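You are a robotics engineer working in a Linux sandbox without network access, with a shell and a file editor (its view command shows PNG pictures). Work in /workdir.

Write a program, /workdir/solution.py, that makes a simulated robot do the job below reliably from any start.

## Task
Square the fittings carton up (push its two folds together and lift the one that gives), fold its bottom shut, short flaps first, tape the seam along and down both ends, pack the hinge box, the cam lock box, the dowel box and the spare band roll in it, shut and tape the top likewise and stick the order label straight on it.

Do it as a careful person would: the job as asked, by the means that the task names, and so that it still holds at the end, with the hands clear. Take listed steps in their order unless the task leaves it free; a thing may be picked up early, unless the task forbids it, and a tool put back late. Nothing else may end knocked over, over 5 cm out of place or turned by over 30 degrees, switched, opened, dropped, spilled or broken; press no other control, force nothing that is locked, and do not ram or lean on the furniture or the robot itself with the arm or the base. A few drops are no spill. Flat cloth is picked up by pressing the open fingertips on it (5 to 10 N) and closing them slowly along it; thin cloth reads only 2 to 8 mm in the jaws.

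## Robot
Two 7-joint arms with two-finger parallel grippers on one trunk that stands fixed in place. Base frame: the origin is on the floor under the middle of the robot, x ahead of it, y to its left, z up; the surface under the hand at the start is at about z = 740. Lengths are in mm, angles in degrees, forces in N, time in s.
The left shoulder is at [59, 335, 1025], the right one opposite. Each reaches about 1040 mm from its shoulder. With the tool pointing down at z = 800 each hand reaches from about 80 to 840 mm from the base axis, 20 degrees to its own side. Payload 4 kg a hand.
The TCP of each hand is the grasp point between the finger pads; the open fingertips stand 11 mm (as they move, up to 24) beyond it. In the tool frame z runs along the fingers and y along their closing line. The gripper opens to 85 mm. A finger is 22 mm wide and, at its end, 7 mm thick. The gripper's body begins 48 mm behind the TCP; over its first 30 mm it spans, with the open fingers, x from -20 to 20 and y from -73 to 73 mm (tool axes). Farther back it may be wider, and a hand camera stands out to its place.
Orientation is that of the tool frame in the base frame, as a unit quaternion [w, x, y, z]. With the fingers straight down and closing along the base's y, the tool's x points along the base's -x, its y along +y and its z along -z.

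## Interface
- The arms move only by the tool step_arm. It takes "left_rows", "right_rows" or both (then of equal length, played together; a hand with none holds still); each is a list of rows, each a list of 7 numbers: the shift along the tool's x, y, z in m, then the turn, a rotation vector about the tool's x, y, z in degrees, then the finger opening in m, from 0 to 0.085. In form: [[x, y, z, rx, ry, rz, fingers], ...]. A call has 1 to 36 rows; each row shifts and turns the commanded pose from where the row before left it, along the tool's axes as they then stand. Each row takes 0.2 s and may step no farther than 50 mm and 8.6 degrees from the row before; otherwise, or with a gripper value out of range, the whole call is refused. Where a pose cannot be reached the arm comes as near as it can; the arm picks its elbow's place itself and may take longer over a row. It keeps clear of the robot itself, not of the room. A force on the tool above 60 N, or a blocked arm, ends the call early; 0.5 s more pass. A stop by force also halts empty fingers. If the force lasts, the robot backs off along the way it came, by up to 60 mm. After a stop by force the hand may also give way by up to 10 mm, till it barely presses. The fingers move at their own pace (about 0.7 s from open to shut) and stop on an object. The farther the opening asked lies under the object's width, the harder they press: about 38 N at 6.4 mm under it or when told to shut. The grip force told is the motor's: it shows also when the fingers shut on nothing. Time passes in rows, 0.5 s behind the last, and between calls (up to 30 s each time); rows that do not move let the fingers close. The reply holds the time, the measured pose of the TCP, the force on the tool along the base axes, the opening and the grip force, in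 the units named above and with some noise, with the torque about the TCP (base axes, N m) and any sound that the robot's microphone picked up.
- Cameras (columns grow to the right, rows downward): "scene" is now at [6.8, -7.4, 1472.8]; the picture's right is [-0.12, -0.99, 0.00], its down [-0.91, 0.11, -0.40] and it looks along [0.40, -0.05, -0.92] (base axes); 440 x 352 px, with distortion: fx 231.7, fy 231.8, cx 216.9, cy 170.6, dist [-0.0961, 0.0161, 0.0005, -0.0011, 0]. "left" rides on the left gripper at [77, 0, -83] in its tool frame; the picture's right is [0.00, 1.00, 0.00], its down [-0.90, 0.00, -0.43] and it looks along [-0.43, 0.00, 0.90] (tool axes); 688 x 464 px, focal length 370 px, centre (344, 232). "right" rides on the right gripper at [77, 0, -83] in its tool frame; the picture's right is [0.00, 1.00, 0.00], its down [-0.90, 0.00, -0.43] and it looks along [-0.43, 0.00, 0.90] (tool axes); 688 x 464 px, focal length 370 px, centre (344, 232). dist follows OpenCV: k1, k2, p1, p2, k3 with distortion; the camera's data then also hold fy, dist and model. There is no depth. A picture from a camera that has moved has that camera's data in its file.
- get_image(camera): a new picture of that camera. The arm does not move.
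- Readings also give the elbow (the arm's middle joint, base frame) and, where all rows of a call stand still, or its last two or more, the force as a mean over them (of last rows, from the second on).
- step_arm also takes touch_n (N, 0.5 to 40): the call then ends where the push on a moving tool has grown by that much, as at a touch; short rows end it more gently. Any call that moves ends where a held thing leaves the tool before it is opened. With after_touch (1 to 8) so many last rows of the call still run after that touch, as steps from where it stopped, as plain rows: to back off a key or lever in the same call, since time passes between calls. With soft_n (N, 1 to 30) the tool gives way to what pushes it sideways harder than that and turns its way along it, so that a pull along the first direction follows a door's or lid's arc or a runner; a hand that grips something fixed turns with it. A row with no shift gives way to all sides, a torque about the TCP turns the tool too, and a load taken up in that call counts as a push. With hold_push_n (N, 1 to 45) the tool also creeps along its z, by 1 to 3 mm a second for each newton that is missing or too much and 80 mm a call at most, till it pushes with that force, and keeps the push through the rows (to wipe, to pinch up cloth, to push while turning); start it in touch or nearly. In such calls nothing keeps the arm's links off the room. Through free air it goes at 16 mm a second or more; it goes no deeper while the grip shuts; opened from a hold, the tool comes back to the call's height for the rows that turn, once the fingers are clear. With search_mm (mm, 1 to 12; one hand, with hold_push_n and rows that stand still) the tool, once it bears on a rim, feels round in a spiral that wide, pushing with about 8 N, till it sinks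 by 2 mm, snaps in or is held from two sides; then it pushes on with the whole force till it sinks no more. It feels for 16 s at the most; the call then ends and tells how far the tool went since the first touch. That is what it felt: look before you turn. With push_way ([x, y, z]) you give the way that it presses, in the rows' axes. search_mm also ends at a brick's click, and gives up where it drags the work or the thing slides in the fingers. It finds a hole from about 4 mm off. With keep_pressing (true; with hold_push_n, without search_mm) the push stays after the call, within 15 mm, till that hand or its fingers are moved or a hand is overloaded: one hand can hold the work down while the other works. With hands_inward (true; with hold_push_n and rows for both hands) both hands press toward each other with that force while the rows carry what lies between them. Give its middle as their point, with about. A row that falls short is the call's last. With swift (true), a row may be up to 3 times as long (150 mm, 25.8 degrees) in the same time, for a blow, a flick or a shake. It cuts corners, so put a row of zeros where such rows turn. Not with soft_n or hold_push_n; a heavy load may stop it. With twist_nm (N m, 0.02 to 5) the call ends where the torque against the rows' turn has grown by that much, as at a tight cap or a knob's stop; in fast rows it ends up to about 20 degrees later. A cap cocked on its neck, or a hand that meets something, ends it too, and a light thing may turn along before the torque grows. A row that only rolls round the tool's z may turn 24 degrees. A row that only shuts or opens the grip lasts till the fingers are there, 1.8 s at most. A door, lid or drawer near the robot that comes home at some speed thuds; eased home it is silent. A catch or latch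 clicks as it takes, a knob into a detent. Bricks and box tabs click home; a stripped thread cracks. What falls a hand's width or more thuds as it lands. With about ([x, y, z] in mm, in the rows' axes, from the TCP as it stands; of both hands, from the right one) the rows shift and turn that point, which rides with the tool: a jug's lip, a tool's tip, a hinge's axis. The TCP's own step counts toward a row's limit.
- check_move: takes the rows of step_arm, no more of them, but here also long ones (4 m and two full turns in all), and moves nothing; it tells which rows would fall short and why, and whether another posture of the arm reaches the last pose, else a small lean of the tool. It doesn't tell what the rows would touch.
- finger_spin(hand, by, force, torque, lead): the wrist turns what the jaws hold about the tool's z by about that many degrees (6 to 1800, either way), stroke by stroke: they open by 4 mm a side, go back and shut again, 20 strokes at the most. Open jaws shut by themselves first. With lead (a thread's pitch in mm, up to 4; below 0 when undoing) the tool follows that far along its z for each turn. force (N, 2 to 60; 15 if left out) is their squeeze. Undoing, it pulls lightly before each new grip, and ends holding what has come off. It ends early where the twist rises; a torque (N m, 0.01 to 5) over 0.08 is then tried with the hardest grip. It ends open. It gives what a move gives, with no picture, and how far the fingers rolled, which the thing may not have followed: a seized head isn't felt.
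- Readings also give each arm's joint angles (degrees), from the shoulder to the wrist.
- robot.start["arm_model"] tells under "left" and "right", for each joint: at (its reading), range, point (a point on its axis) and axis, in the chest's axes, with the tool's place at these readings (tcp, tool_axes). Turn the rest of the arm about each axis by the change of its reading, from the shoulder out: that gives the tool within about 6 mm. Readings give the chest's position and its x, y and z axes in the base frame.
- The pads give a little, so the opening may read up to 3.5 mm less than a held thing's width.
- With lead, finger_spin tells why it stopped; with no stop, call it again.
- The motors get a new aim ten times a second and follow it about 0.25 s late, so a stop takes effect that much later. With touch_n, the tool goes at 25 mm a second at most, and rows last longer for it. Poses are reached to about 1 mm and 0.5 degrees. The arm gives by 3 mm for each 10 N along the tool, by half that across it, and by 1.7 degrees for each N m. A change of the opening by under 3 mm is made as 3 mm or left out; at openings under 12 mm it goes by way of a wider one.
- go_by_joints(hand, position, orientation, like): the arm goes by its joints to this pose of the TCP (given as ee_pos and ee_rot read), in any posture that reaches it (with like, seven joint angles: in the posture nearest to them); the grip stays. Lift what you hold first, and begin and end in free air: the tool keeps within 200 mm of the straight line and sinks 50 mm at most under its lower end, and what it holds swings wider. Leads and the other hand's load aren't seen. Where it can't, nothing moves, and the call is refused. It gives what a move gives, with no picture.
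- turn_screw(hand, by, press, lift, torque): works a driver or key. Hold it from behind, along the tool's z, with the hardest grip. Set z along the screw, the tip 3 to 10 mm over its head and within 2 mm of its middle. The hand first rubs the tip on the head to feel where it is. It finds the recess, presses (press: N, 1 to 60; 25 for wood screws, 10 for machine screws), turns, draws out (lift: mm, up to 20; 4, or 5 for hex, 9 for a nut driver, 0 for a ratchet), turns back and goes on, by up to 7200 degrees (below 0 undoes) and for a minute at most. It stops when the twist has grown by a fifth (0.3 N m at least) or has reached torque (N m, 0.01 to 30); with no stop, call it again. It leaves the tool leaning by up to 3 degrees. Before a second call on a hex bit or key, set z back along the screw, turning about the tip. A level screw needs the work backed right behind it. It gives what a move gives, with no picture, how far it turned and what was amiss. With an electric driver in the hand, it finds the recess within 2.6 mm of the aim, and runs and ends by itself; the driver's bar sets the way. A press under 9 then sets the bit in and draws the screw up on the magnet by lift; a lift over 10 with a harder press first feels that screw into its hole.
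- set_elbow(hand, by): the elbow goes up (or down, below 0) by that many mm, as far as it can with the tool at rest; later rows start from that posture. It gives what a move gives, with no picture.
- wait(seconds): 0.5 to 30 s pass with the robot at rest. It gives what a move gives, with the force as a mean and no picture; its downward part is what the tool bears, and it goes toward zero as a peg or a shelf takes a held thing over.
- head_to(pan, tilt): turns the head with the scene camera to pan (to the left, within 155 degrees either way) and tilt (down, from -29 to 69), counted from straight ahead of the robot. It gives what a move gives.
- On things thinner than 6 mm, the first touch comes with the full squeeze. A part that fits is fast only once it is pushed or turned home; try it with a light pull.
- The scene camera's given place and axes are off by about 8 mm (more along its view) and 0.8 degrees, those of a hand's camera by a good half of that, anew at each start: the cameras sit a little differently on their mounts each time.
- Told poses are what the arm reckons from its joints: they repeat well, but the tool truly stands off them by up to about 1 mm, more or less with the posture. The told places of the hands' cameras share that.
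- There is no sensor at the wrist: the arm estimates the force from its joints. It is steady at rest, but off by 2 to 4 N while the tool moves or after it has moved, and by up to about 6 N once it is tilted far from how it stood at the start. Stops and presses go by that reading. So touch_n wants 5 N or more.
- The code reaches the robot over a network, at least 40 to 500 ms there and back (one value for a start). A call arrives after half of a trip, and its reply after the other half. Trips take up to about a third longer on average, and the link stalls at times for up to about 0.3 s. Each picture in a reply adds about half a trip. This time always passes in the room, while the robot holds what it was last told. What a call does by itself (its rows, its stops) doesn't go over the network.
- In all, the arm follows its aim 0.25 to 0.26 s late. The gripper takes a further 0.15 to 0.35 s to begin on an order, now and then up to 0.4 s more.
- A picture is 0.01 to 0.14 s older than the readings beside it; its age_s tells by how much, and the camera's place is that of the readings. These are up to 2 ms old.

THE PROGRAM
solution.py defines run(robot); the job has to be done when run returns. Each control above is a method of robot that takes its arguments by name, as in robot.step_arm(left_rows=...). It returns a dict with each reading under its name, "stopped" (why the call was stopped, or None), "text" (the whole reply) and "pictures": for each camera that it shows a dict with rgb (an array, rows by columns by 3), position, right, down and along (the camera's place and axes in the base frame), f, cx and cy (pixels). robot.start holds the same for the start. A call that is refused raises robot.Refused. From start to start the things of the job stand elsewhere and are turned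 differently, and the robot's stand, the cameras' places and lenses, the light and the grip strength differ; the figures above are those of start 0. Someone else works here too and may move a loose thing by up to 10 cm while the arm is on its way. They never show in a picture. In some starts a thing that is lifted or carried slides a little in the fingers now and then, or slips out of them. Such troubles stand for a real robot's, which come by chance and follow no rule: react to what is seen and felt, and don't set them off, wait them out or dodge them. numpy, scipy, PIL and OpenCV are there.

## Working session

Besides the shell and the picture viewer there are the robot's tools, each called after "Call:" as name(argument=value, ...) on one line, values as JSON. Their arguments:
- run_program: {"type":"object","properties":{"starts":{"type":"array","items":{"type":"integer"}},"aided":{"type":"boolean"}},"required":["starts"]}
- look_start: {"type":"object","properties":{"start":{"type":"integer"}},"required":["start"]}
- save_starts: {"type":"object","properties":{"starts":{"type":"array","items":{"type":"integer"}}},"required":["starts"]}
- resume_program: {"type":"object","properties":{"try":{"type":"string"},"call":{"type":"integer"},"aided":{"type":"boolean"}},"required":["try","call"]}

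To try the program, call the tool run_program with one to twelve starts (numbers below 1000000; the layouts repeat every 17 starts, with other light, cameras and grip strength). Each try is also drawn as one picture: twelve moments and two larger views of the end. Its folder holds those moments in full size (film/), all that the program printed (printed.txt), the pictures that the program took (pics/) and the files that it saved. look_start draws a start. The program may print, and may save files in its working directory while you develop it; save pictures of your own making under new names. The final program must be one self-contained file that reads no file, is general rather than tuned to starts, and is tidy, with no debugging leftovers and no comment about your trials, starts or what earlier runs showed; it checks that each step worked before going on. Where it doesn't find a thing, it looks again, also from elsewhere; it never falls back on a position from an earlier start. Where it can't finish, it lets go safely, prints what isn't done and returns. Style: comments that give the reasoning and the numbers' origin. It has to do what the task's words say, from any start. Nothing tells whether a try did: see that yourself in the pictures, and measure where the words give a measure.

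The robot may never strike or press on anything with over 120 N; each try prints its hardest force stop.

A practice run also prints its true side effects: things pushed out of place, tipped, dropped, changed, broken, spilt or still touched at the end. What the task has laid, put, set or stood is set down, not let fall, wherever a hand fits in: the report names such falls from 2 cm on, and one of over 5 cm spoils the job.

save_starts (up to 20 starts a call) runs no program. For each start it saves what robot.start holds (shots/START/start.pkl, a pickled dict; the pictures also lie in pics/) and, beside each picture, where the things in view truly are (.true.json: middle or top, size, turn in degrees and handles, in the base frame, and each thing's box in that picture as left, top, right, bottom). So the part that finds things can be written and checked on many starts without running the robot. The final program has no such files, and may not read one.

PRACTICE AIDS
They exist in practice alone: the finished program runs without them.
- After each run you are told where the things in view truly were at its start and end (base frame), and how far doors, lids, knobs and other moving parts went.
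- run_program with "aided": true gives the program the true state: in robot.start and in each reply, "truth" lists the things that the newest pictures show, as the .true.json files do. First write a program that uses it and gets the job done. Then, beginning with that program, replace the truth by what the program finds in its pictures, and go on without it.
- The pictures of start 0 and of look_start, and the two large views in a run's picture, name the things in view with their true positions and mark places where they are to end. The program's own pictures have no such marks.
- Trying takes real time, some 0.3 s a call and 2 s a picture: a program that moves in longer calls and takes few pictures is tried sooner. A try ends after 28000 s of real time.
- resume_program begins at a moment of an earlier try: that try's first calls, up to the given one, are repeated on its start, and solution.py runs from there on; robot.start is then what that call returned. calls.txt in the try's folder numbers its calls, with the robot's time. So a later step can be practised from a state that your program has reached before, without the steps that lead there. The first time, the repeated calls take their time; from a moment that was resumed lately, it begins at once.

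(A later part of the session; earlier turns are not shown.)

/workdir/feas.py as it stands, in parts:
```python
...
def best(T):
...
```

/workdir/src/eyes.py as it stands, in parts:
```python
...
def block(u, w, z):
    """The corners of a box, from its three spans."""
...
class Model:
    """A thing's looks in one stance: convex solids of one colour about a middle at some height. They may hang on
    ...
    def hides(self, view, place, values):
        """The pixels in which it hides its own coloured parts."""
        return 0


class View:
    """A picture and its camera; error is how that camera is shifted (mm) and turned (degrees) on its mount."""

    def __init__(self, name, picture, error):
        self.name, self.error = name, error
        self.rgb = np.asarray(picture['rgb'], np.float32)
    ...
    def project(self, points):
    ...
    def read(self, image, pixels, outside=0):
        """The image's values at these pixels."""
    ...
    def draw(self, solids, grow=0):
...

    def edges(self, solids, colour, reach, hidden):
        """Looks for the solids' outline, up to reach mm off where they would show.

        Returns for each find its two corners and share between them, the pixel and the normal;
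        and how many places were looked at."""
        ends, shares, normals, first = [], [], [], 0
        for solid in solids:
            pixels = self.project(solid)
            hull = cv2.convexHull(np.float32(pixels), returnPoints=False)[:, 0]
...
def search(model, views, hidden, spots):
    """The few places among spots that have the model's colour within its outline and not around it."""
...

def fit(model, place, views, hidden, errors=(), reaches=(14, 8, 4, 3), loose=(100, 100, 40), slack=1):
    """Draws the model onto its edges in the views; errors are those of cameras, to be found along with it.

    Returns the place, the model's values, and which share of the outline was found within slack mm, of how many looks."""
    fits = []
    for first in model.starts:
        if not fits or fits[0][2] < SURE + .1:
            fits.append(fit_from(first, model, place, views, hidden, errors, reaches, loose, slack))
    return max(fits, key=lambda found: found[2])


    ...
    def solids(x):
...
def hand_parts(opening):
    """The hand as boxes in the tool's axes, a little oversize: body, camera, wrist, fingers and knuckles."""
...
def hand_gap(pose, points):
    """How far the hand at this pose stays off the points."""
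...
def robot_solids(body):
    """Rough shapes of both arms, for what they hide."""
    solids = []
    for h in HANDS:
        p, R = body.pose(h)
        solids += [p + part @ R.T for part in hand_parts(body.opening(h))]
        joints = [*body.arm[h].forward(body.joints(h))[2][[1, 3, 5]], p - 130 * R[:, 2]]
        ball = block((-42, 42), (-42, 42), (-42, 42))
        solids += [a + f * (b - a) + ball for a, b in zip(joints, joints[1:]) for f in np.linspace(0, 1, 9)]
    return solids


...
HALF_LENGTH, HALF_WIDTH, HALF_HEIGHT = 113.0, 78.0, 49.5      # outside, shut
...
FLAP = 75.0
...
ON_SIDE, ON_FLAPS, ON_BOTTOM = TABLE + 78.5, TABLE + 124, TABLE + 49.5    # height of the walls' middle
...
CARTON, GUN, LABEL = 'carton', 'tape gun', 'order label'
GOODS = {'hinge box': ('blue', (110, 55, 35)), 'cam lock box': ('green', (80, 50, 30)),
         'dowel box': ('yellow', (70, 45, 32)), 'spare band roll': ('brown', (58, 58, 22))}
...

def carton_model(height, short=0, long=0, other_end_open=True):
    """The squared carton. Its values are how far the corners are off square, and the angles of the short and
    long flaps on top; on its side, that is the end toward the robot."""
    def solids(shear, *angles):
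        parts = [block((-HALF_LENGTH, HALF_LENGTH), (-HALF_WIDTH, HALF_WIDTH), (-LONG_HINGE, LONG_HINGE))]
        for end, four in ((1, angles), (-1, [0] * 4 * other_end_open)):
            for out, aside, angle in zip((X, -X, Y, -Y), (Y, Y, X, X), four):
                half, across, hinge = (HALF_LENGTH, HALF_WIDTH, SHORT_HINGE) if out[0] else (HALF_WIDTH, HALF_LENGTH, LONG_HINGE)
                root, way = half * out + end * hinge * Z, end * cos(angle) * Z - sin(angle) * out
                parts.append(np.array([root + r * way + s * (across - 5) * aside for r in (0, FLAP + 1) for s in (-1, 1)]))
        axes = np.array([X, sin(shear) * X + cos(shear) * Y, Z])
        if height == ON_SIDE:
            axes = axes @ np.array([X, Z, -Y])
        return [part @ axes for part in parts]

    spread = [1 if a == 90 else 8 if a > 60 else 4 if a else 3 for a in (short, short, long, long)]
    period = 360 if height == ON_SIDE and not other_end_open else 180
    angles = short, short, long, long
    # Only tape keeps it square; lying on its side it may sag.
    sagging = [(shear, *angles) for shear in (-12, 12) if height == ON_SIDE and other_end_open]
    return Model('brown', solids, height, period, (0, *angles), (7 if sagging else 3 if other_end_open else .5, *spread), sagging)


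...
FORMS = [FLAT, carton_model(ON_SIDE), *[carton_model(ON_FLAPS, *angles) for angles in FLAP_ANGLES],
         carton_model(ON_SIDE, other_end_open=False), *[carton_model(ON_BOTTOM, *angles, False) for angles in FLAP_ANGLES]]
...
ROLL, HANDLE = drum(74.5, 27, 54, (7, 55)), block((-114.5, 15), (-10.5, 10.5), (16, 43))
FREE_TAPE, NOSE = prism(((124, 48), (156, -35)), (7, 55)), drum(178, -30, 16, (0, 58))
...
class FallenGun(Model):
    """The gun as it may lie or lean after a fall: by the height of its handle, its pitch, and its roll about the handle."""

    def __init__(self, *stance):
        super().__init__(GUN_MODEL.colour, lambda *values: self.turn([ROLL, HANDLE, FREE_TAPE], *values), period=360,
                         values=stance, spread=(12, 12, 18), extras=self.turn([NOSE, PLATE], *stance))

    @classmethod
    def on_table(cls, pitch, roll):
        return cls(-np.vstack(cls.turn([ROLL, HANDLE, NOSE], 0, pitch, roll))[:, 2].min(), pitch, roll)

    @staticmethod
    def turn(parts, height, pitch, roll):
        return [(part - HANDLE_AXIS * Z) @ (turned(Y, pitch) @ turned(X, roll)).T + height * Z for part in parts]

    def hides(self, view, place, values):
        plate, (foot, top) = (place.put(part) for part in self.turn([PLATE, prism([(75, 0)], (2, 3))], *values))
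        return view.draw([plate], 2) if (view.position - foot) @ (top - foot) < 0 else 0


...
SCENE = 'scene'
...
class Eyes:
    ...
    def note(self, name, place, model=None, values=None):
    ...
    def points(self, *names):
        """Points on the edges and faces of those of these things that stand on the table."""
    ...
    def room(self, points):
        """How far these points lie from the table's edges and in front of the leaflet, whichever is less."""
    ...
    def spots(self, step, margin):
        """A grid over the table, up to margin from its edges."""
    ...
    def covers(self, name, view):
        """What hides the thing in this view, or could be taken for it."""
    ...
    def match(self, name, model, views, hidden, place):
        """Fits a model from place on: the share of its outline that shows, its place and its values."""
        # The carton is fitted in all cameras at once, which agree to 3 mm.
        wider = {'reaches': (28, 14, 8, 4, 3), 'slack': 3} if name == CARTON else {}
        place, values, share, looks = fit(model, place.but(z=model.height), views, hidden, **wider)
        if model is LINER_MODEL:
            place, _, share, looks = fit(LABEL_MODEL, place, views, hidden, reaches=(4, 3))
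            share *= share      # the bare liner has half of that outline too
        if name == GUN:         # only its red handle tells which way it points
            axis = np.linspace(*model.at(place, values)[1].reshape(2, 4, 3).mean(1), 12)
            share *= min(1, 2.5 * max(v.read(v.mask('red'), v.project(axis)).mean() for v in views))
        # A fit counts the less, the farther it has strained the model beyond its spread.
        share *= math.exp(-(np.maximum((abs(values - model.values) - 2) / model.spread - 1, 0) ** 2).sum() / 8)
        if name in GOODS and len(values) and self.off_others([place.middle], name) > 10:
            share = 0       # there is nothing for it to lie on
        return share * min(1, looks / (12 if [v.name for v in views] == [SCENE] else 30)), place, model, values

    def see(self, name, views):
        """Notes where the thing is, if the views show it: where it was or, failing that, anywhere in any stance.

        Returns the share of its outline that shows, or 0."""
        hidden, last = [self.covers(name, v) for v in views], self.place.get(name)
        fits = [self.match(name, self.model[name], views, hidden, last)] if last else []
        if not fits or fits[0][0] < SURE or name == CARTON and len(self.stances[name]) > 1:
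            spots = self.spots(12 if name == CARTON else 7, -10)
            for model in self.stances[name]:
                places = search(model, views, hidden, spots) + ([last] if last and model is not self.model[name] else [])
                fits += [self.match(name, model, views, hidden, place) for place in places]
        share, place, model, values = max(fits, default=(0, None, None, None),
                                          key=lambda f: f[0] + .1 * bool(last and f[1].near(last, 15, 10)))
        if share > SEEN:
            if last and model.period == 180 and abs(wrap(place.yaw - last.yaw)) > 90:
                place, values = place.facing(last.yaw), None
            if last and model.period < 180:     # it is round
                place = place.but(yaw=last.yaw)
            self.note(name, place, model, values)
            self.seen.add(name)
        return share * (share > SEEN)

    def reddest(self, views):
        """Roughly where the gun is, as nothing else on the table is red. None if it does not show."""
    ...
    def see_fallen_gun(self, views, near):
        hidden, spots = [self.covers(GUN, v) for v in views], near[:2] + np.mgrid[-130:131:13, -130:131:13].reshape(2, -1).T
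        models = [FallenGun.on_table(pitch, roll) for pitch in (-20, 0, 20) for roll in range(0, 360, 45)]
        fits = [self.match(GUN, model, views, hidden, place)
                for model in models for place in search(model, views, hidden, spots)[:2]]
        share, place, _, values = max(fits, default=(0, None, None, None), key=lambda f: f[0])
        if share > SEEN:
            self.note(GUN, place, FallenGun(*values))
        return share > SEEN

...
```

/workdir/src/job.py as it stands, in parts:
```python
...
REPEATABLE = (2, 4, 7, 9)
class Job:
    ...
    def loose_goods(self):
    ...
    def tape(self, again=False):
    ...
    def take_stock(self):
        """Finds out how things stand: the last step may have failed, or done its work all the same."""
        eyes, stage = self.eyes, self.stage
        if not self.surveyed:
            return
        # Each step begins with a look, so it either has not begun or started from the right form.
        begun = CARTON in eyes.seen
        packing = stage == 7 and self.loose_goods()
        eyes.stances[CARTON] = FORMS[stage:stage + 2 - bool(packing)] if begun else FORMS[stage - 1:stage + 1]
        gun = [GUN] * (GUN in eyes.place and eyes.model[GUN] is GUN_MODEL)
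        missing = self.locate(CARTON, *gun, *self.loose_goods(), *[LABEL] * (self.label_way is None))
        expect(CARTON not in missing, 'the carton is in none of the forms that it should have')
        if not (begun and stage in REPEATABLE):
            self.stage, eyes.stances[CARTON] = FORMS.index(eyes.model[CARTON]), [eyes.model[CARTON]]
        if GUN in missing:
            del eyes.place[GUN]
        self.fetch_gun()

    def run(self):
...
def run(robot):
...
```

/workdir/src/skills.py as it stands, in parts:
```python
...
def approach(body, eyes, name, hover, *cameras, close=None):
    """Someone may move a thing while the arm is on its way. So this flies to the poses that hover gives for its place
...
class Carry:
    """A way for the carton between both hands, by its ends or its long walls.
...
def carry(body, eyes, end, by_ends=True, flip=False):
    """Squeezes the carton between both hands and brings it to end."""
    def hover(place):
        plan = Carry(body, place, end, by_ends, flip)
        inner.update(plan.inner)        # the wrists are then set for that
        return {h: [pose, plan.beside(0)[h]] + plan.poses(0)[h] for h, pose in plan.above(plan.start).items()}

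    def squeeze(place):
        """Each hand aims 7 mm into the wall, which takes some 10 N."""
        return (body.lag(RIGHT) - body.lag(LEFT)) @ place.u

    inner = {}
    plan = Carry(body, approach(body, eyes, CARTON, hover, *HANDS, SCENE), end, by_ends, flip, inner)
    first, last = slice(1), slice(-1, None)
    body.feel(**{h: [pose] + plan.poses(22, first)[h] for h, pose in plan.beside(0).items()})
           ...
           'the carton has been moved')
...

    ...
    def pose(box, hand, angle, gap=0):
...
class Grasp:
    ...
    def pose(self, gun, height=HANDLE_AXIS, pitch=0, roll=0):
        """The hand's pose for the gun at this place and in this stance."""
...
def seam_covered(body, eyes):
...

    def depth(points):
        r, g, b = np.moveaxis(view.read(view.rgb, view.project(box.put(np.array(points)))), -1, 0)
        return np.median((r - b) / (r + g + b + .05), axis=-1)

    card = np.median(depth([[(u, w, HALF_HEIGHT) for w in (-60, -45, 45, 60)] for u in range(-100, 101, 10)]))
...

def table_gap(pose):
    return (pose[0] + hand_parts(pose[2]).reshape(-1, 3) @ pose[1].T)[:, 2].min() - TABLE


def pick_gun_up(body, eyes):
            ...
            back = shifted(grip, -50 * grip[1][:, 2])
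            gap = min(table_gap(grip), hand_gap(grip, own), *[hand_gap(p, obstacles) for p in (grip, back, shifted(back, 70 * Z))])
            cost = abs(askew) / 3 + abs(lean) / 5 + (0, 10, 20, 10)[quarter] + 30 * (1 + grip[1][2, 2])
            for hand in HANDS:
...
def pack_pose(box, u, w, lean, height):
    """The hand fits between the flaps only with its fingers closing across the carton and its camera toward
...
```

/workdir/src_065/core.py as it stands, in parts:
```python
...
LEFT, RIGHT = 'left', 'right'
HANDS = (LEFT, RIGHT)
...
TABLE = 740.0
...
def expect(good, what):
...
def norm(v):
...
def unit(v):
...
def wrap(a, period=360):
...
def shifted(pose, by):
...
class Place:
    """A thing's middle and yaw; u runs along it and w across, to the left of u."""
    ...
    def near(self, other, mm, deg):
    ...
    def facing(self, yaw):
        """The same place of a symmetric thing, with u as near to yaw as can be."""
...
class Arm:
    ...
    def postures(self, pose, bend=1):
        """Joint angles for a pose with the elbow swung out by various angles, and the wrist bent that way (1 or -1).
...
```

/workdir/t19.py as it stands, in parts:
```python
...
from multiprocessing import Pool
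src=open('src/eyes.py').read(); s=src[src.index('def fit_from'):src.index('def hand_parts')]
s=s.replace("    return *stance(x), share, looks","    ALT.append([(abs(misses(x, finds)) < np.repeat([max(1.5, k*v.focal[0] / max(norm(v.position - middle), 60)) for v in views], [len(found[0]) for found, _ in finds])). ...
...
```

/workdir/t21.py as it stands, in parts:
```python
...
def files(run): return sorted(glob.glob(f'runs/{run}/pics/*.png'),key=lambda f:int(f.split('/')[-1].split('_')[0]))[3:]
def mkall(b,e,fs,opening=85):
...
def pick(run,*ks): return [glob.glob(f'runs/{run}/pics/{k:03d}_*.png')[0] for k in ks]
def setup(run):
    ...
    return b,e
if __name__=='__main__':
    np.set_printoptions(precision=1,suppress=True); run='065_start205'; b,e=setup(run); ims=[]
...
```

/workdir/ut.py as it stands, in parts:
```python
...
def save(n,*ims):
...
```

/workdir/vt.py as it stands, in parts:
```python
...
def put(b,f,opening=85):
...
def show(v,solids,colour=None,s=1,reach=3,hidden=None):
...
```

View /workdir/v/a.png

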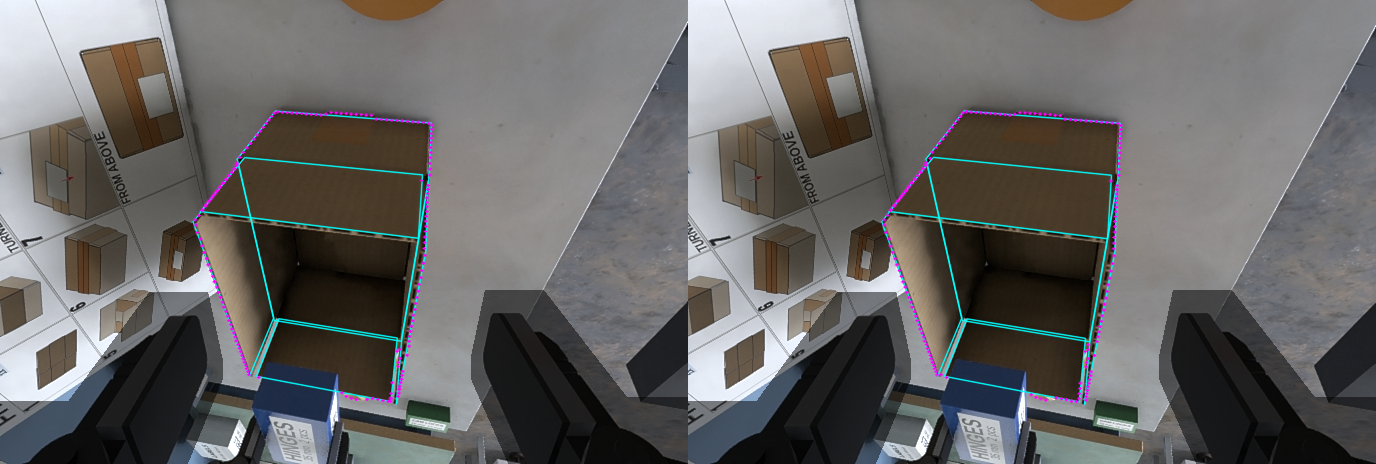

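```bash
cd /workdir && cat > t22.py <<'E'
from t21 import *
exec(open('src/skills.py').read())
np.set_printoptions(precision=1,suppress=True); run='065_start205'; b,e=setup(run); ims=[]
print(e.error,e.tint,e.front,e.right,e.leaflet)
vs=mkall(b,e,pick(run,331,332,333)); e.stances[CARTON]=[FORMS[7]]; e.model[CARTON]=FORMS[7]
for n in (CARTON,GUN,LABEL,*GOODS): print(n,e.see(n,vs),e.place[n].middle if n in e.place else '')
box=e.place[CARTON].facing(-90)
def at(h,pose,g):
    q=list(b.arm[h].postures(pose))[2]; x,y,z,w=Rotation.from_matrix(pose[1]).as_quat(); b.now.update({h+'_ee_pos':pose[0],h+'_ee_rot':[w,x,y,z],h+'_joint angles':q,h+'_opening':g})
at(LEFT,pack_pose(box,-47,0,0,240),52)
for ks in ((316,317),(356,357),(382,383)):
    vs=mkall(b,e,pick(run,*ks)); print(ks,e.see(CARTON,vs),e.place[CARTON].middle,e.values[CARTON])
ims=[cv2.resize(show(v,e.solids(CARTON),'brown',reach=3,hidden=e.covers(CARTON,v)),(688,464)) for v in vs]
Image.fromarray(np.hstack(ims)).save('v/a.png')
E
python3 t22.py; sed -n '272,300p' runs/065_start205/calls.txt | tr '\n' ';'
```

```text
{'scene': array([-2.1, -0.1,  1. , -0.1, -0.3,  0.1]), 'left': array([-1.6,  4.1, -2.2, -0.2,  0.2, -0.8]), 'right': array([-0.7, -2.9,  7. , -0.2,  0.1,  0.3])} {'scene': array([1. , 1. , 0.9], dtype=float32), 'left': array([1.1, 1. , 0.9], dtype=float32), 'right': array([1. , 1. , 0.9], dtype=float32)} 382 -500 [(np.float64(793.76), np.float64(-103.0)), (np.float64(828.1600000000001), np.float64(327.0))]
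carton 0.8740458015267175 [626.2 140.6 789.5]
tape gun 0.6894409937888198 [ 521.6 -156.4  740. ]
order label 0.0 
hinge box 0.8125 [489.6 521.2 740. ]
cam lock box 0.5333333333333333 [469.6 627.2 740. ]
dowel box 0.8727272727272727 [561.1 410.3 740. ]
spare band roll 0.9375 [610.  569.3 740. ]
(316, 317) 0.8105634905985514 [627.7 142.4 789.5] [ 0.1 -1.6  5.1 -0.6 -0.3]
(356, 357) 0.0 [627.7 142.4 789.5] [ 0.1 -1.6  5.1 -0.6 -0.3]
(382, 383) 0.8601694915254238 [627.8 142.3 789.5] [ 0.1 -1.5  0.3 -0.5 -0.4]
272 669.4 s step_arm;273 672.2 s step_arm;274 676.5 s step_arm;275 676.7 s get_image;276 679.2 s step_arm;277 679.4 s get_image;278 682.6 s step_arm;279 684.5 s step_arm;280 685.7 s wait;281 688.5 s step_arm;282 696.1 s step_arm;283 696.3 s get_image;284 696.5 s get_image;285 700.1 s step_arm;286 702.0 s step_arm;287 706.3 s step_arm;288 708.0 s go_by_joints;289 710.7 s go_by_joints;290 715.0 s step_arm;291 718.5 s step_arm;292 720.2 s step_arm;293 723.9 s step_arm;294 725.6 s step_arm;295 727.9 s step_arm;296 730.0 s step_arm;297 732.7 s step_arm;298 732.9 s get_image;299 733.1 s get_image;300 733.4 s get_image;
```

View /workdir/v/a.png

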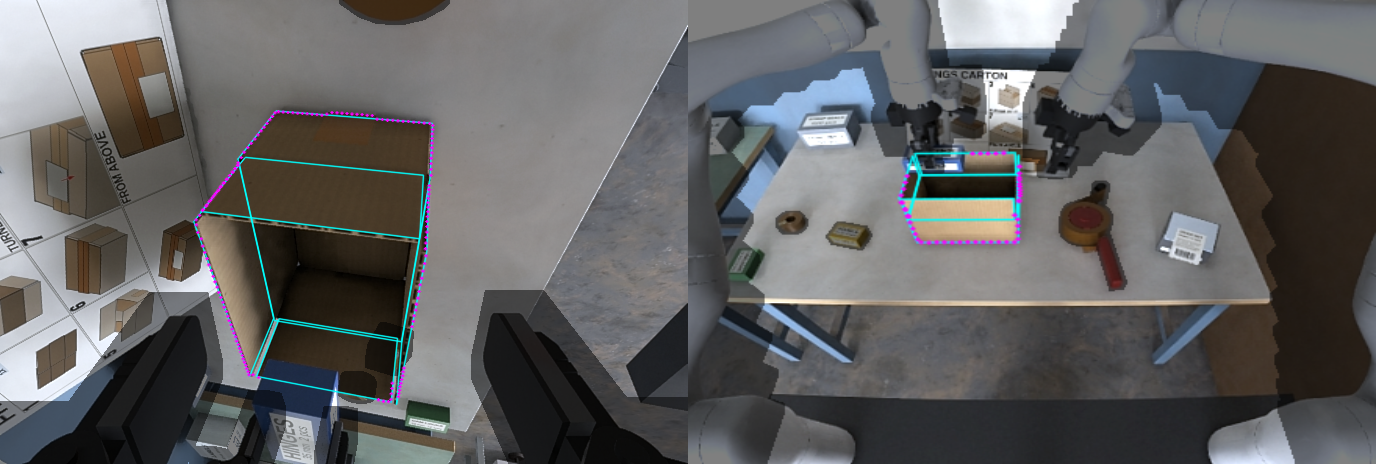

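```bash
cd /workdir && cat >> t22.py <<'E'
vs=mkall(b,e,pick(run,356,357)); hid=[e.covers(CARTON,v) for v in vs]
print(fit(FORMS[7],box,vs,hid,reaches=(28,14,8,4,3),slack=3)[1:])
p,R=b.pose(LEFT); hid=[h|v.draw([p+block((-60,60),(-32,32),(-20,45))@R.T]) for h,v in zip(hid,vs)]
print(fit(FORMS[7],box,vs,hid,reaches=(28,14,8,4,3),slack=3)[1:])
E
python3 t22.py | tail -2
```

```text
(array([ 0.1, -1.4, 17.6, -0.5, -0.3]), np.float64(0.8683127572016461), 243)
(array([ 0.1, -1.5,  0.3, -0.5, -0.4]), np.float64(0.9255813953488372), 215)
```

```bash
cd /workdir && python3 - <<'E'
def sub(f,a,b):
    s=open(f).read(); assert s.count(a)==1,(f,a); open(f,'w').write(s.replace(a,b))
E_,S,J='src/eyes.py','src/skills.py','src/job.py'
sub(E_,'''    """Rough shapes of both arms, for what they hide."""''','''    """Rough shapes of both arms and of a good in the hand, for what they hide."""''')
sub(E_,'''        joints = [*body.arm[h].forward''','''        solids += [p + block((-60, 60), (-32, 32), (-20, 45)) @ R.T] * (body.carrying.get(h) in GOODS)
        joints = [*body.arm[h].forward''')
sub(E_,'''        return 0


class View:''','''        return 0

    def reversed_in(self, views, hidden, place):
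        """Whether the views show a thing of this outline that lies the other way round."""
        return False


class View:''')
sub(E_,'''    def edges(self, solids''','''    def depth(self, points):
        """How deep the brown is over each row of points: about 0.2 for card and 0.4 for tape."""
        r, g, b = np.moveaxis(self.read(self.rgb, self.project(points)), -1, 0)
        return np.median((r - b) / (r + g + b + .05), axis=-1)

    def edges(self, solids''')
sub(S,'''    def depth(points):
        r, g, b = np.moveaxis(view.read(view.rgb, view.project(box.put(np.array(points)))), -1, 0)
        return np.median((r - b) / (r + g + b + .05), axis=-1)
''','''    def depth(points):
        return view.depth(box.put(np.array(points)))
''')
sub(E_,'''def carton_model(height,''','''class HalfShut(Model):
    """With one end taped and the other's flaps straight, the carton has the same outline both ways round.
    The tape that runs down its end walls tells them apart."""

    def reversed_in(self, views, hidden, place):
        taped, leads = {ON_FLAPS: Z, ON_SIDE: Y, ON_BOTTOM: -Z}[self.height], []
        patch = np.array([a * taped + b * np.cross(taped, X) for a in (-15, 0, 15) for b in (-10, 0, 10)])
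        for (view, mask), side in product(zip(views, hidden), (-1, 1)):
            ends = [place.put(patch + side * HALF_LENGTH * X + along * taped) for along in (25, -25 - FLAP)]
            ends = [points[view.read(mask, view.project(points), 1) == 0] for points in ends]
            if min(map(len, ends)) > 3 and unit(view.position - ends[0][0]) @ place.u * side > .2:
                leads.append(view.depth(ends[0]) - view.depth(ends[1]))
        return sum(leads) < -.06


def carton_model(height,''')
sub(E_,'''    return Model('brown', solids, height, period, (0, *angles)''','''    kind = HalfShut if (long, other_end_open) == (90, True) or (short, other_end_open) == (0, False) else Model
    return kind('brown', solids, height, period, (0, *angles)''')
sub(E_,'''        if name in GOODS and len(values) and''','''        share *= not model.reversed_in(views, hidden, place)
        if name in GOODS and len(values) and''')
sub(S,'''    inner = {}
    plan = Carry(body, approach(body, eyes, CARTON, hover, *HANDS, SCENE), end, by_ends, flip, inner)
''','''    inner, noted = {}, eyes.place[CARTON]
    plan = Carry(body, approach(body, eyes, CARTON, hover, *HANDS, SCENE), end, by_ends, flip, inner)
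    expect(eyes.place[CARTON].u @ noted.u > 0, 'the carton lies the other way round')
''')
sub(J,'''        gun = [GUN] * (GUN in eyes.place and''','''        if FORMS[6] in eyes.stances[CARTON] or stage == 7 and len(self.loose_goods()) == len(GOODS):
            eyes.stances[CARTON] = FORMS[5:8]       # it may have tumbled either way in a flip
        gun = [GUN] * (GUN in eyes.place and''')
sub(J,'''        if not (begun and stage in REPEATABLE):
            self.stage, eyes.stances[CARTON] = FORMS.index(eyes.model[CARTON]), [eyes.model[CARTON]]
''','''        found = FORMS.index(eyes.model[CARTON])
        if found < stage or not (begun and stage in REPEATABLE):
            self.stage, eyes.stances[CARTON] = found, [FORMS[found]]
''')
E
cat > t23.py <<'E'
# tape-side votes over all carton views of some runs
from t21 import *
import vt
from multiprocessing import Pool
src=open('src/eyes.py').read(); s=src[src.index('class HalfShut'):src.index('def carton_model')].replace('return sum(leads) < -.06','return leads').replace('HalfShut','HS2'); exec(s,vars(vt))
def one(run):
    b,e=setup(run); fs=files(run); out=[]; num=lambda f:int(f.split('/')[-1].split('_')[0]); last=None
    for i,f in enumerate(fs):
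        if 'scene' not in f or num(f)<190: continue
        g=[f]
        while num(fs[i-len(g)])==num(g[0])-1 and 'scene' not in fs[i-len(g)]: g.insert(0,fs[i-len(g)])
        if len(g)<2: continue
        vs=mkall(b,e,g); hid=[v.hidden for v in vs]; best=[]
        for k in (6,7):
            M=FORMS[k]
            for p in search(M,vs,hid,e.spots(20,60))[:1]:
                q,val,sh,_=fit(M,p,vs,hid,reaches=(28,14,8,4),slack=3)
                best.append((sh*(abs(val).max()<8),k,q.facing(-90)))
        sh,k,q=max(best,key=lambda t:t[0],default=(0,0,0))
        if sh>.65: out.append('%d:f%d[%s]'%(num(f),k,' '.join('%d'%(100*x) for x in vt.HS2.reversed_in(FORMS[k],vs,hid,q))))
    return run[9:]+' '+' '.join(out[:22])
if __name__=='__main__':
    print([type(m).__name__[0] for m in FORMS])
    for r in Pool(2).imap(one,[d[5:] for d in sorted(glob.glob('runs/065_start*'))]): print(r,flush=True)
E
time python3 t23.py
```

```text
['M', 'M', 'M', 'M', 'M', 'H', 'H', 'H', 'M', 'M', 'M']
204 246:f7[0] 303:f7[-19] 326:f7[-17 -11] 339:f7[-20 -23] 373:f7[8] 400:f7[7] 433:f7[12 12] 437:f7[14 11] 465:f7[17 10] 494:f7[11 12] 506:f7[7] 542:f7[11 13] 554:f7[7]
205 254:f7[-22] 268:f7[-16 -12] 282:f7[-21 -24] 295:f6[20 21] 333:f7[15 12] 337:f7[-2] 345:f7[6 7] 371:f7[15 12] 410:f7[4] 437:f7[4] 460:f7[4] 475:f7[13 4]
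206 234:f7[-16 -15 -17] 248:f7[-21 -17] 289:f7[14 14] 302:f7[8] 329:f7[8] 356:f7[9] 380:f7[7] 395:f7[14 6]
207 273:f7[-19] 298:f7[-13] 347:f6[19] 367:f7[0] 392:f7[-14] 411:f7[-19 -21] 427:f7[-13] 444:f7[-20 -21] 456:f7[-13] 486:f7[-19 -20] 507:f7[-19 -20] 523:f7[-13]
208 222:f7[-23] 237:f7[-15 -15 -17] 252:f7[-21 -14] 286:f7[5] 313:f7[6] 340:f7[5] 364:f7[6]
209 201:f7[0] 264:f7[-19] 272:f7[-23] 343:f7[5] 347:f7[8] 351:f7[] 355:f7[12] 395:f7[6] 460:f7[12 6]
210 266:f7[-13 -18] 280:f7[-20 -19] 314:f7[7] 341:f7[7] 368:f7[7] 392:f7[7] 407:f7[13 7]
211 191:f7[0] 259:f7[-23] 337:f7[-22] 362:f7[-22] 366:f7[-23] 401:f7[-23] 425:f7[-23] 430:f7[-22] 464:f7[-22] 484:f7[-22] 492:f7[-22] 506:f7[-22] 517:f7[-23] 528:f7[-22] 557:f7[-23] 591:f7[-22] 615:f7[-22] 619:f7[-22] 655:f7[-22]
212 220:f7[0] 243:f7[0] 251:f7[0] 255:f7[] 259:f7[0] 282:f7[0] 290:f7[0] 294:f7[] 298:f7[0] 333:f7[0] 361:f7[0] 391:f7[0] 425:f7[0] 434:f7[] 482:f7[0] 486:f7[0] 490:f7[0] 494:f7[0] 518:f7[0] 522:f7[0] 526:f7[0] 530:f7[-1]
213 214:f7[-21] 228:f7[-21 -14] 240:f7[-21 -11]
214 250:f7[-10] 264:f7[-19 -20] 352:f7[8] 401:f7[6 13] 416:f7[]
215 212:f7[-20] 235:f7[-16 -15 -17] 248:f7[-21 -21] 309:f7[5] 336:f7[7] 360:f7[7]
real	3m47.337s
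user	6m29.194s
sys	0m3.120s
```

```bash
cd /workdir && python3 - <<'E'
def sub(f,a,b):
    s=open(f).read(); assert s.count(a)==1,(f,a); open(f,'w').write(s.replace(a,b))
E_,S,J='src/eyes.py','src/skills.py','src/job.py'
sub(E_,'''    def reversed_in(self, views, hidden, place):
        """Whether the views show a thing of this outline that lies the other way round."""
        return False
''','''    def way_round(self, views, hidden, place):
        """How well the views agree, from 0 to 1, that a thing of this outline lies this way round."""
        return 1
''')
sub(E_,'''    def reversed_in(self, views, hidden, place):
        taped''','''    def way_round(self, views, hidden, place):
        taped''')
sub(E_,'''        return sum(leads) < -.06
''','''        return math.exp(-(min(sum(leads), 0) / .07) ** 2)       # in shade, the tape leads by only that much
''')
sub(E_,'''    @classmethod
    def on_table(cls, pitch, roll):
        return cls(-np.vstack(cls.turn([ROLL, HANDLE, NOSE], 0, pitch, roll))[:, 2].min(), pitch, roll)
''','''    @classmethod
    def on_table(cls, pitch, roll, feet=(ROLL, HANDLE, NOSE)):
        return cls(-np.vstack(cls.turn(feet, 0, pitch, roll))[:, 2].min(), pitch, roll)
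''')
sub(E_,'''        fits = [self.match(GUN, model, views, hidden, place)
                for model in models''','''        if self.room(near) < 80:        # it may stand on its roll and hang one end over the table's edge
            models += [FallenGun.on_table(pitch, roll, [ROLL]) for pitch in (-60, -40, -20, 20, 40) for roll in (-90, 90)]
        fits = [self.match(GUN, model, views, hidden, place)
                for model in models''')
E
cat > t24.py <<'E'
from t21 import *
np.set_printoptions(precision=1,suppress=True)
for run,sets in (('065_start207',((323,324,325),(346,347),(361,362,363),(369,370,371),(391,392),(409,410,411))),('065_start205',((293,294,295),(316,317),(331,332,333),(335,336,337),(343,344,345)))):
  b,e=setup(run)
  for ks in sets:
    vs=mkall(b,e,pick(run,*ks)); e.stances[CARTON]=FORMS[5:8]; e.note(CARTON,Place(600,40,0,-90),FORMS[7])
    print(ks,'%.2f'%e.see(CARTON,vs),FORMS.index(e.model[CARTON]),e.place[CARTON].middle,'%.0f'%wrap(e.place[CARTON].yaw))
run='065_start211'; b,e=setup(run); ims=[]
vs=mkall(b,e,pick(run,261,262,263)); e.note(CARTON,Place(605,117,0,-25),FORMS[5]); e.note(LABEL,Place(546,-393,0,8)); near=e.reddest(vs); print(near,e.front)
for ks in ((263,266,268),(282,285,287),(305,308,312)):
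    vs=[mkall(b,e,[f])[0] for f in pick(run,*ks)]; ok=e.see_fallen_gun(vs,near)
    print(ok,*((e.place[GUN].middle,wrap(e.place[GUN].yaw),e.model[GUN].values,e.match(GUN,e.model[GUN],vs,[e.covers(GUN,v) for v in vs],e.place[GUN])[0]) if ok else ()))
    ims=ims or [show(v,e.solids(GUN) if ok else []) for v in vs[1:]]
Image.fromarray(np.hstack(ims)).save('v/a.png')
E
time python3 t24.py
```

```text
Traceback (most recent call last):
  File "/workdir/t24.py", line 7, in <module>
    print(ks,'%.2f'%e.see(CARTON,vs),FORMS.index(e.model[CARTON]),e.place[CARTON].middle,'%.0f'%wrap(e.place[CARTON].yaw))
                    ~~~~~^^^^^^^^^^^
  File "<string>", line 966, in see
  File "<string>", line 956, in match
AttributeError: 'HalfShut' object has no attribute 'reversed_in'

real	0m1.944s
user	0m1.199s
sys	0m0.107s
```

View /workdir/v/a.png

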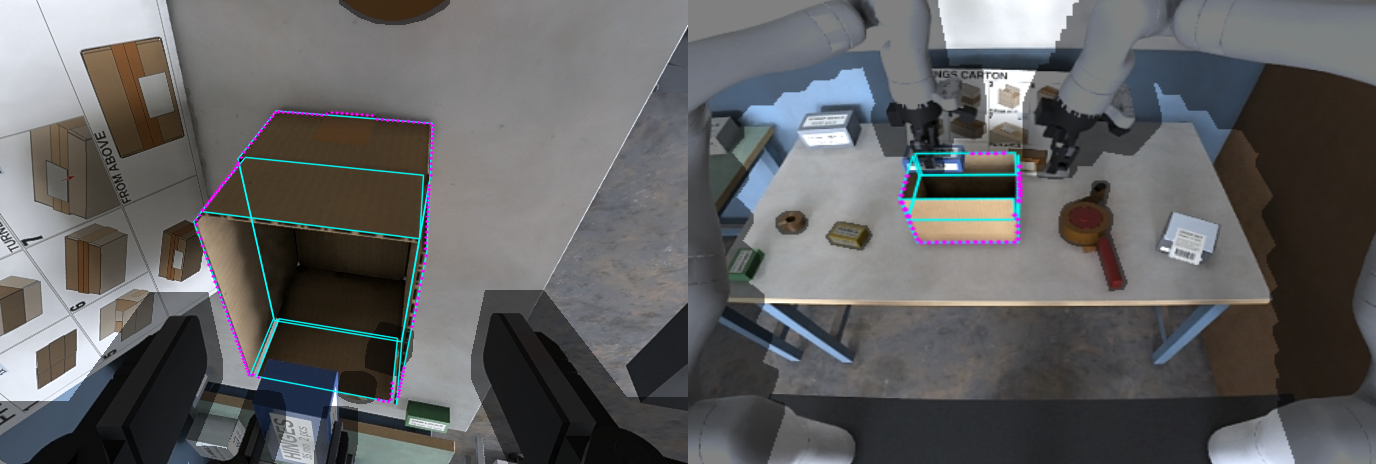

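```bash
cd /workdir && sed -i 's/share \*= not model.reversed_in(views, hidden, place)/share *= model.way_round(views, hidden, place)/' src/eyes.py && time python3 t24.py
```

```text
(323, 324, 325) 0.80 6 [590.6  40.4 818.5] -91
(346, 347) 0.00 7 [600.   40.  789.5] -90
(361, 362, 363) 0.57 7 [560.9  38.6 789.5] -90
(369, 370, 371) 0.81 6 [531.   41.3 818.5] 90
(391, 392) 0.83 5 [592.8  42.5 864. ] -89
(409, 410, 411) 0.87 5 [592.9  39.1 864. ] -89
(293, 294, 295) 0.00 7 [600.   40.  789.5] -90
(316, 317) 0.82 7 [627.8 142.5 789.5] -90
(331, 332, 333) 0.87 7 [626.2 140.6 789.5] -90
(335, 336, 337) 0.89 5 [626.9 140.5 864. ] -89
(343, 344, 345) 0.61 6 [670.7 141.9 818.5] -89
[ 706. -260.  775.] 434
True [ 621.6 -298.3  740. ] 12.793435658073406 [28.  1. 10.] 0.5612535612535613
False
False
real	2m4.487s
user	1m56.689s
sys	0m5.401s
```

```bash
cd /workdir && P=runs/065_start211/pics; Q=runs/065_start205/pics; ./m.py a 4 0.5 $P/247_scene.png $P/266_right.png $P/268_right.png $P/282_scene.png $P/285_right.png $P/287_right.png $P/305_scene.png $P/308_right.png $P/312_right.png $Q/335_left.png $Q/336_right.png runs/065_start207/pics/361_left.png; sed -n '222,292p' runs/065_start211/calls.txt | awk '{printf "%s:%s%s ", $1,$2,substr($4,1,2)}'
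```

```text
222:570.0ge 223:574.7st 224:574.9ge 225:575.2ge 226:575.5ge 227:578.4st 228:578.6ge 229:578.9ge 230:579.2ge 231:582.0st 232:584.7st 233:584.9ge 234:587.8st 235:588.0ge 236:605.9st 237:610.2st 238:618.1st 239:620.2st 240:622.5st 241:623.6st 242:629.9st 243:631.2st 244:633.1st 245:637.4st 246:637.6ge 247:637.9ge 248:638.2ge 249:641.0st 250:643.7st 251:643.9ge 252:646.7st 253:646.9ge 254:663.2st 255:666.0st 256:673.9st 257:677.7st 258:679.8st 259:681.1st 260:684.2st 261:687.0st 262:694.9st 263:697.9st 264:700.1st 265:702.4st 266:705.1st 267:707.9st 268:708.0ge 269:708.3ge 270:708.6ge 271:711.5st 272:714.3st 273:714.5ge 274:717.3go 275:720.1st 276:724.6go 277:724.8ge 278:739.5st 279:739.7ge 280:740.0ge 281:740.3ge 282:743.2st 283:745.9st 284:746.1ge 285:749.2st 286:750.7go 287:750.9ge 288:767.5st 289:767.7ge 290:768.0ge 291:768.3ge 292:771.1st 
```

View /workdir/v/a.png

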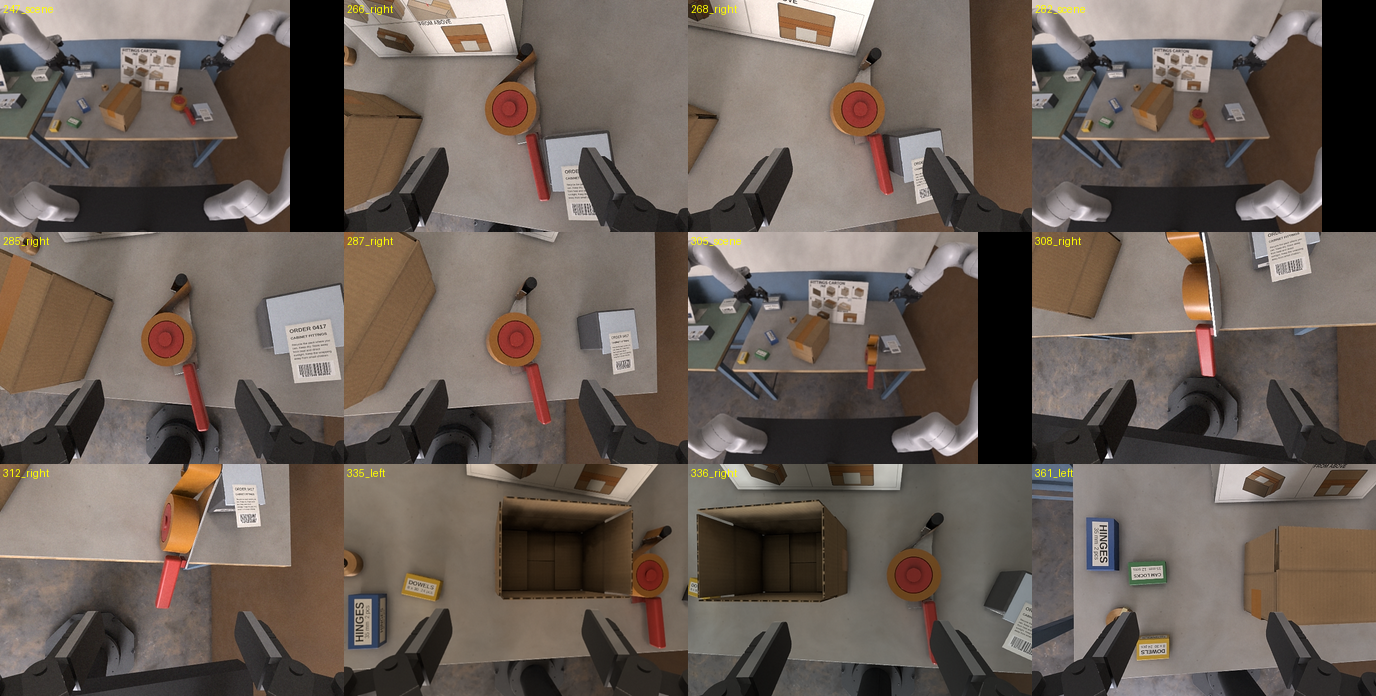

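```bash
cd /workdir && cat > t25.py <<'E'
from t21 import *
np.set_printoptions(precision=0,suppress=True)
ims=[]
for run,sets in (('065_start207',((346,347),(361,362,363))),('065_start205',((293,294,295),))):
  b,e=setup(run)
  for ks in sets:
    vs=mkall(b,e,pick(run,*ks)); hid=[v.hidden for v in vs]; M=FORMS[6]; print(ks)
    for p in search(M,vs,hid,e.spots(12,-10)):
        q,val,sh,n=fit(M,p,vs,hid,reaches=(28,14,8,4,3),slack=3); print('  ',p.middle[:2],wrap(p.yaw),'->',q.middle[:2],'%.0f'%wrap(q.yaw),val,'%.2f %d %.2f'%(sh,n,M.way_round(vs,hid,q)))
E
python3 t25.py
```

```text
(346, 347)
   [612.  60.] -40.0 -> [612.  59.] -40 [-0.  1.  4.  0. -1.] 0.30 266 0.82
   [552. -36.] 160.0 -> [541. -23.] 148 [-0. -0.  0. -6. -0.] 0.13 248 0.00
   [564. -60.] 170.0 -> [538. -38.] 150 [ 0.  0.  0. -1.  0.] 0.09 255 0.00
   [564.  72.] 70.0 -> [544.  51.] 80 [-0.  0.  1.  1. -0.] 0.30 241 1.00
(361, 362, 363)
   [624.  60.] -80.0 -> [605.  38.] -91 [ 0.  0. -2. -1.  1.] 0.75 270 0.00
   [612.  36.] -90.0 -> [605.  38.] -91 [-0.  0. -1. -1.  1.] 0.78 263 0.00
   [492.  96.] 50.0 -> [502.  91.] 55 [-0. -3. -2.  0. -0.] 0.15 272 0.00
   [636.   0.] -130.0 -> [629.   3.] -131 [-0.  3.  1. -1. -0.] 0.15 300 0.00
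(293, 294, 295)
   [648. 172.] -70.0 -> [648. 171.] -71 [ 0. -1.  0. -2.  0.] 0.24 425 0.00
   [540. 196.] 30.0 -> [547. 189.] 29 [-0. -5. -1. -5.  0.] 0.21 487 1.00
   [672. 184.] -70.0 -> [665. 186.] -60 [  0.  -2. -13.  -2.  -1.] 0.19 495 0.00
   [552.  88.] 150.0 -> [546. 100.] 148 [ -0.  -2.  -5. -12.   0.] 0.22 532 1.00
```

```bash
cd /workdir && python3 - <<'E'
def sub(f,a,b):
    s=open(f).read(); assert s.count(a)==1,(f,a); open(f,'w').write(s.replace(a,b))
E_,S,J='src/eyes.py','src/skills.py','src/job.py'
sub(E_,'''def fit(model, place, views''','''def overlap(model, place, views, hidden):
    """Shifts and turns a model while it covers more of its colour and less of others: search tells a tall one's turn poorly."""
    maps = [(v.mask(model.colour) * 2 - 1) * (1 - h) * float(norm(v.position - place.middle) / v.focal[0]) ** 2
            for v, h in zip(views, hidden)]
    corners = np.vstack(model.solids(*model.values))

    def area(place):
        return sum(m[v.draw([place.put(corners)]) > 0].sum() for v, m in zip(views, maps))

    best = area(place)
    for step, (x, y, turn) in product((16, 16, 8, 8, 4), np.vstack([np.eye(3), -np.eye(3)])):
        while (more := area(other := Place(*place.middle + (step * x, step * y, 0), place.yaw + step * turn / 2))) > best:
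            best, place = more, other
    return place


def fit(model, place, views''')
sub(E_,'''                places = search(model, views, hidden, spots) + ([last] if last and model is not self.model[name] else [])
                fits += [self.match(name, model, views, hidden, place) for place in places]
        share, place, model, values = max(fits, default=(0, None, None, None),
                                          key=lambda f: f[0] + .1 * bool(last and f[1].near(last, 15, 10)))
''','''                places = search(model, views, hidden, spots)
                if model in FORMS[1:]:
                    places = [overlap(model, place, views, hidden) for place in places[:3]] + places[:1]
                if model is FORMS[6]:
                    places += [Place(*place.at(0, -FLAP), place.yaw + 180) for place in places]
                places += [last] if last and model is not self.model[name] else []
                fits += [self.match(name, model, views, hidden, place) for place in places]

        def merit(found):
            """In doubt, it has stayed as it was."""
            return found[0] + .1 * bool(last and found[1].near(last, 15, 10) and found[2].height == last.middle[2])

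        share, place, model, values = max(fits, default=(0, None, None, None), key=merit)
''')
sub(S,'''    return (pose[0] + hand_parts(pose[2]).reshape(-1, 3) @ pose[1].T)[:, 2].min() - TABLE
''','''    """How far the hand stays over the table, or off its front edge."""
    corners = pose[0] + hand_parts(pose[2]).reshape(-1, 3) @ pose[1].T
    edge = np.linspace((front, pose[0][1] - 120, TABLE), (front, pose[0][1] + 120, TABLE), 31)
    return min(np.maximum(corners[:, 2] - TABLE, front - corners[:, 0]).min(), hand_gap(pose, edge))
''')
sub(S,'def table_gap(pose):','def table_gap(pose, front):')
sub(S,'''            gap = min(table_gap(grip), hand_gap(grip, own), *[hand_gap(p, obstacles) for p in (grip, back, shifted(back, 70 * Z))])
''','''            gap = min(table_gap(grip, eyes.front), hand_gap(grip, own),
                      *[hand_gap(pose, obstacles) for pose in (grip, back, shifted(back, 70 * Z))])
''')
E
sed -i 's/pick(run,261,262,263)); e.note/pick(run,303,304,305)); e.note/; s/((263,266,268),(282,285,287),(305,308,312))/((305,308,312),(316,319,322),(326,329,332))/' t24.py; time python3 t24.py
```

```text
(323, 324, 325) 0.80 6 [590.6  40.4 818.5] -91
(346, 347) 0.91 6 [529.2  41.3 818.5] 90
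(361, 362, 363) 0.92 6 [529.9  39.9 818.5] 90
(369, 370, 371) 0.82 6 [531.   41.4 818.5] 90
(391, 392) 0.83 5 [592.7  42.5 864. ] -89
(409, 410, 411) 0.87 5 [592.9  39.1 864. ] -89
(293, 294, 295) 0.77 6 [625.4 140.5 818.5] -89
(316, 317) 0.82 7 [627.8 142.5 789.5] -90
(331, 332, 333) 0.87 7 [626.2 140.7 789.5] -90
(335, 336, 337) 0.90 5 [626.8 140.6 864. ] -89
(343, 344, 345) 0.81 7 [626.8 141.7 789.5] -89
[ 418. -236.  775.] 434
False
False
False
real	2m27.013s
user	2m21.337s
sys	0m5.168s
```

View /workdir/v/a.png

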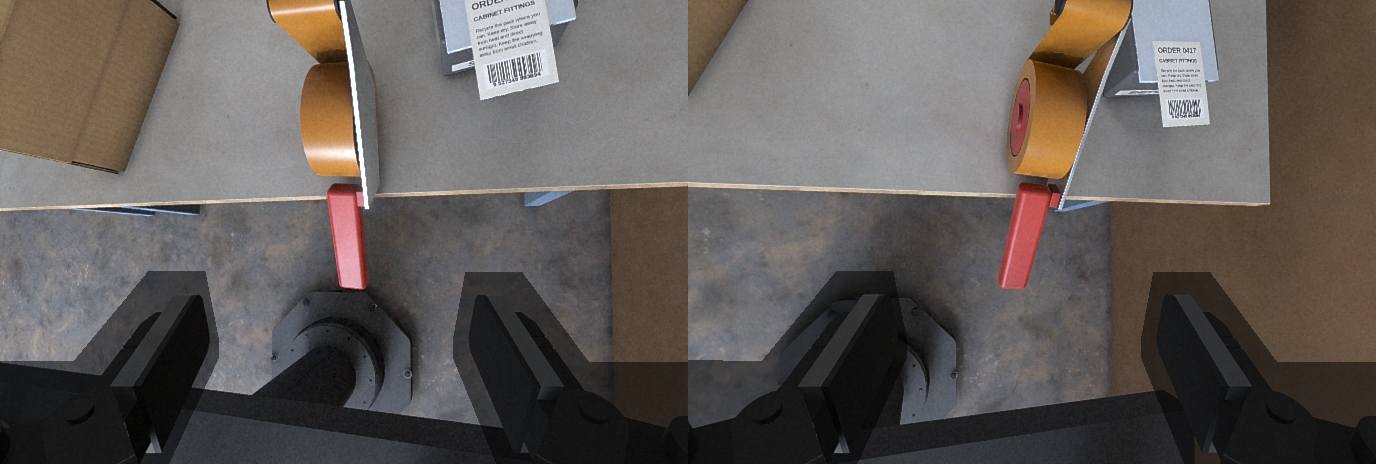

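```bash
cd /workdir && cat > t26.py <<'E'
from t21 import *
np.set_printoptions(precision=0,suppress=True)
run='065_start211'; b,e=setup(run)
vs=mkall(b,e,pick(run,303,304,305)); e.note(CARTON,Place(605,117,0,-25),FORMS[5]); e.note(LABEL,Place(546,-393,0,8)); near=e.reddest(vs)
vs=[mkall(b,e,[f])[0] for f in pick(run,305,308,312)]; hid=[e.covers(GUN,v) for v in vs]
M=FallenGun(34,-34.5,-90); s,p,_,val=e.match(GUN,M,vs,hid,Place(419.5,-238,740,-4)); print(s,p.middle,p.yaw,val,fit(M,p,vs,hid)[1:])
Image.fromarray(np.hstack([show(v,M.at(p,val),'orange',hidden=h)[:330,150:550] for v,h in zip(vs[1:],hid[1:])])).save('v/a.png')
spots=near[:2] + np.mgrid[-130:131:13, -130:131:13].reshape(2, -1).T
M=FallenGun.on_table(-40,-90,[ROLL]); print(M.values)
for q in search(M,vs,hid,spots):
    s,p,_,val=e.match(GUN,M,vs,hid,q); print(q.middle,q.yaw,s,p.middle,p.yaw,val)
E
python3 t26.py
```

```text
0.44964028776978415 [ 422. -238.  740.] -4.898131497399476 [ 37. -32. -88.] (array([ 38., -31., -88.]), np.float64(0.4626334519572954), 281)
[ 27. -40. -90.]
[ 444. -249.  740.] 0 0.2037037037037037 [ 446. -250.  740.] -0.34945302690490804 [ 29. -44. -98.]
[ 405. -236.  740.] 0 0.3125 [ 406. -236.  740.] -3.571843081451217 [ 27. -38. -87.]
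[ 379. -223.  740.] -10 0.2727272727272727 [ 393. -234.  740.] -3.7156984410970977 [  17.  -43. -100.]
[ 548. -275.  740.] -210 0.0 [ 557. -277.  740.] -207.99530440376245 [ 27. -39. -91.]
```

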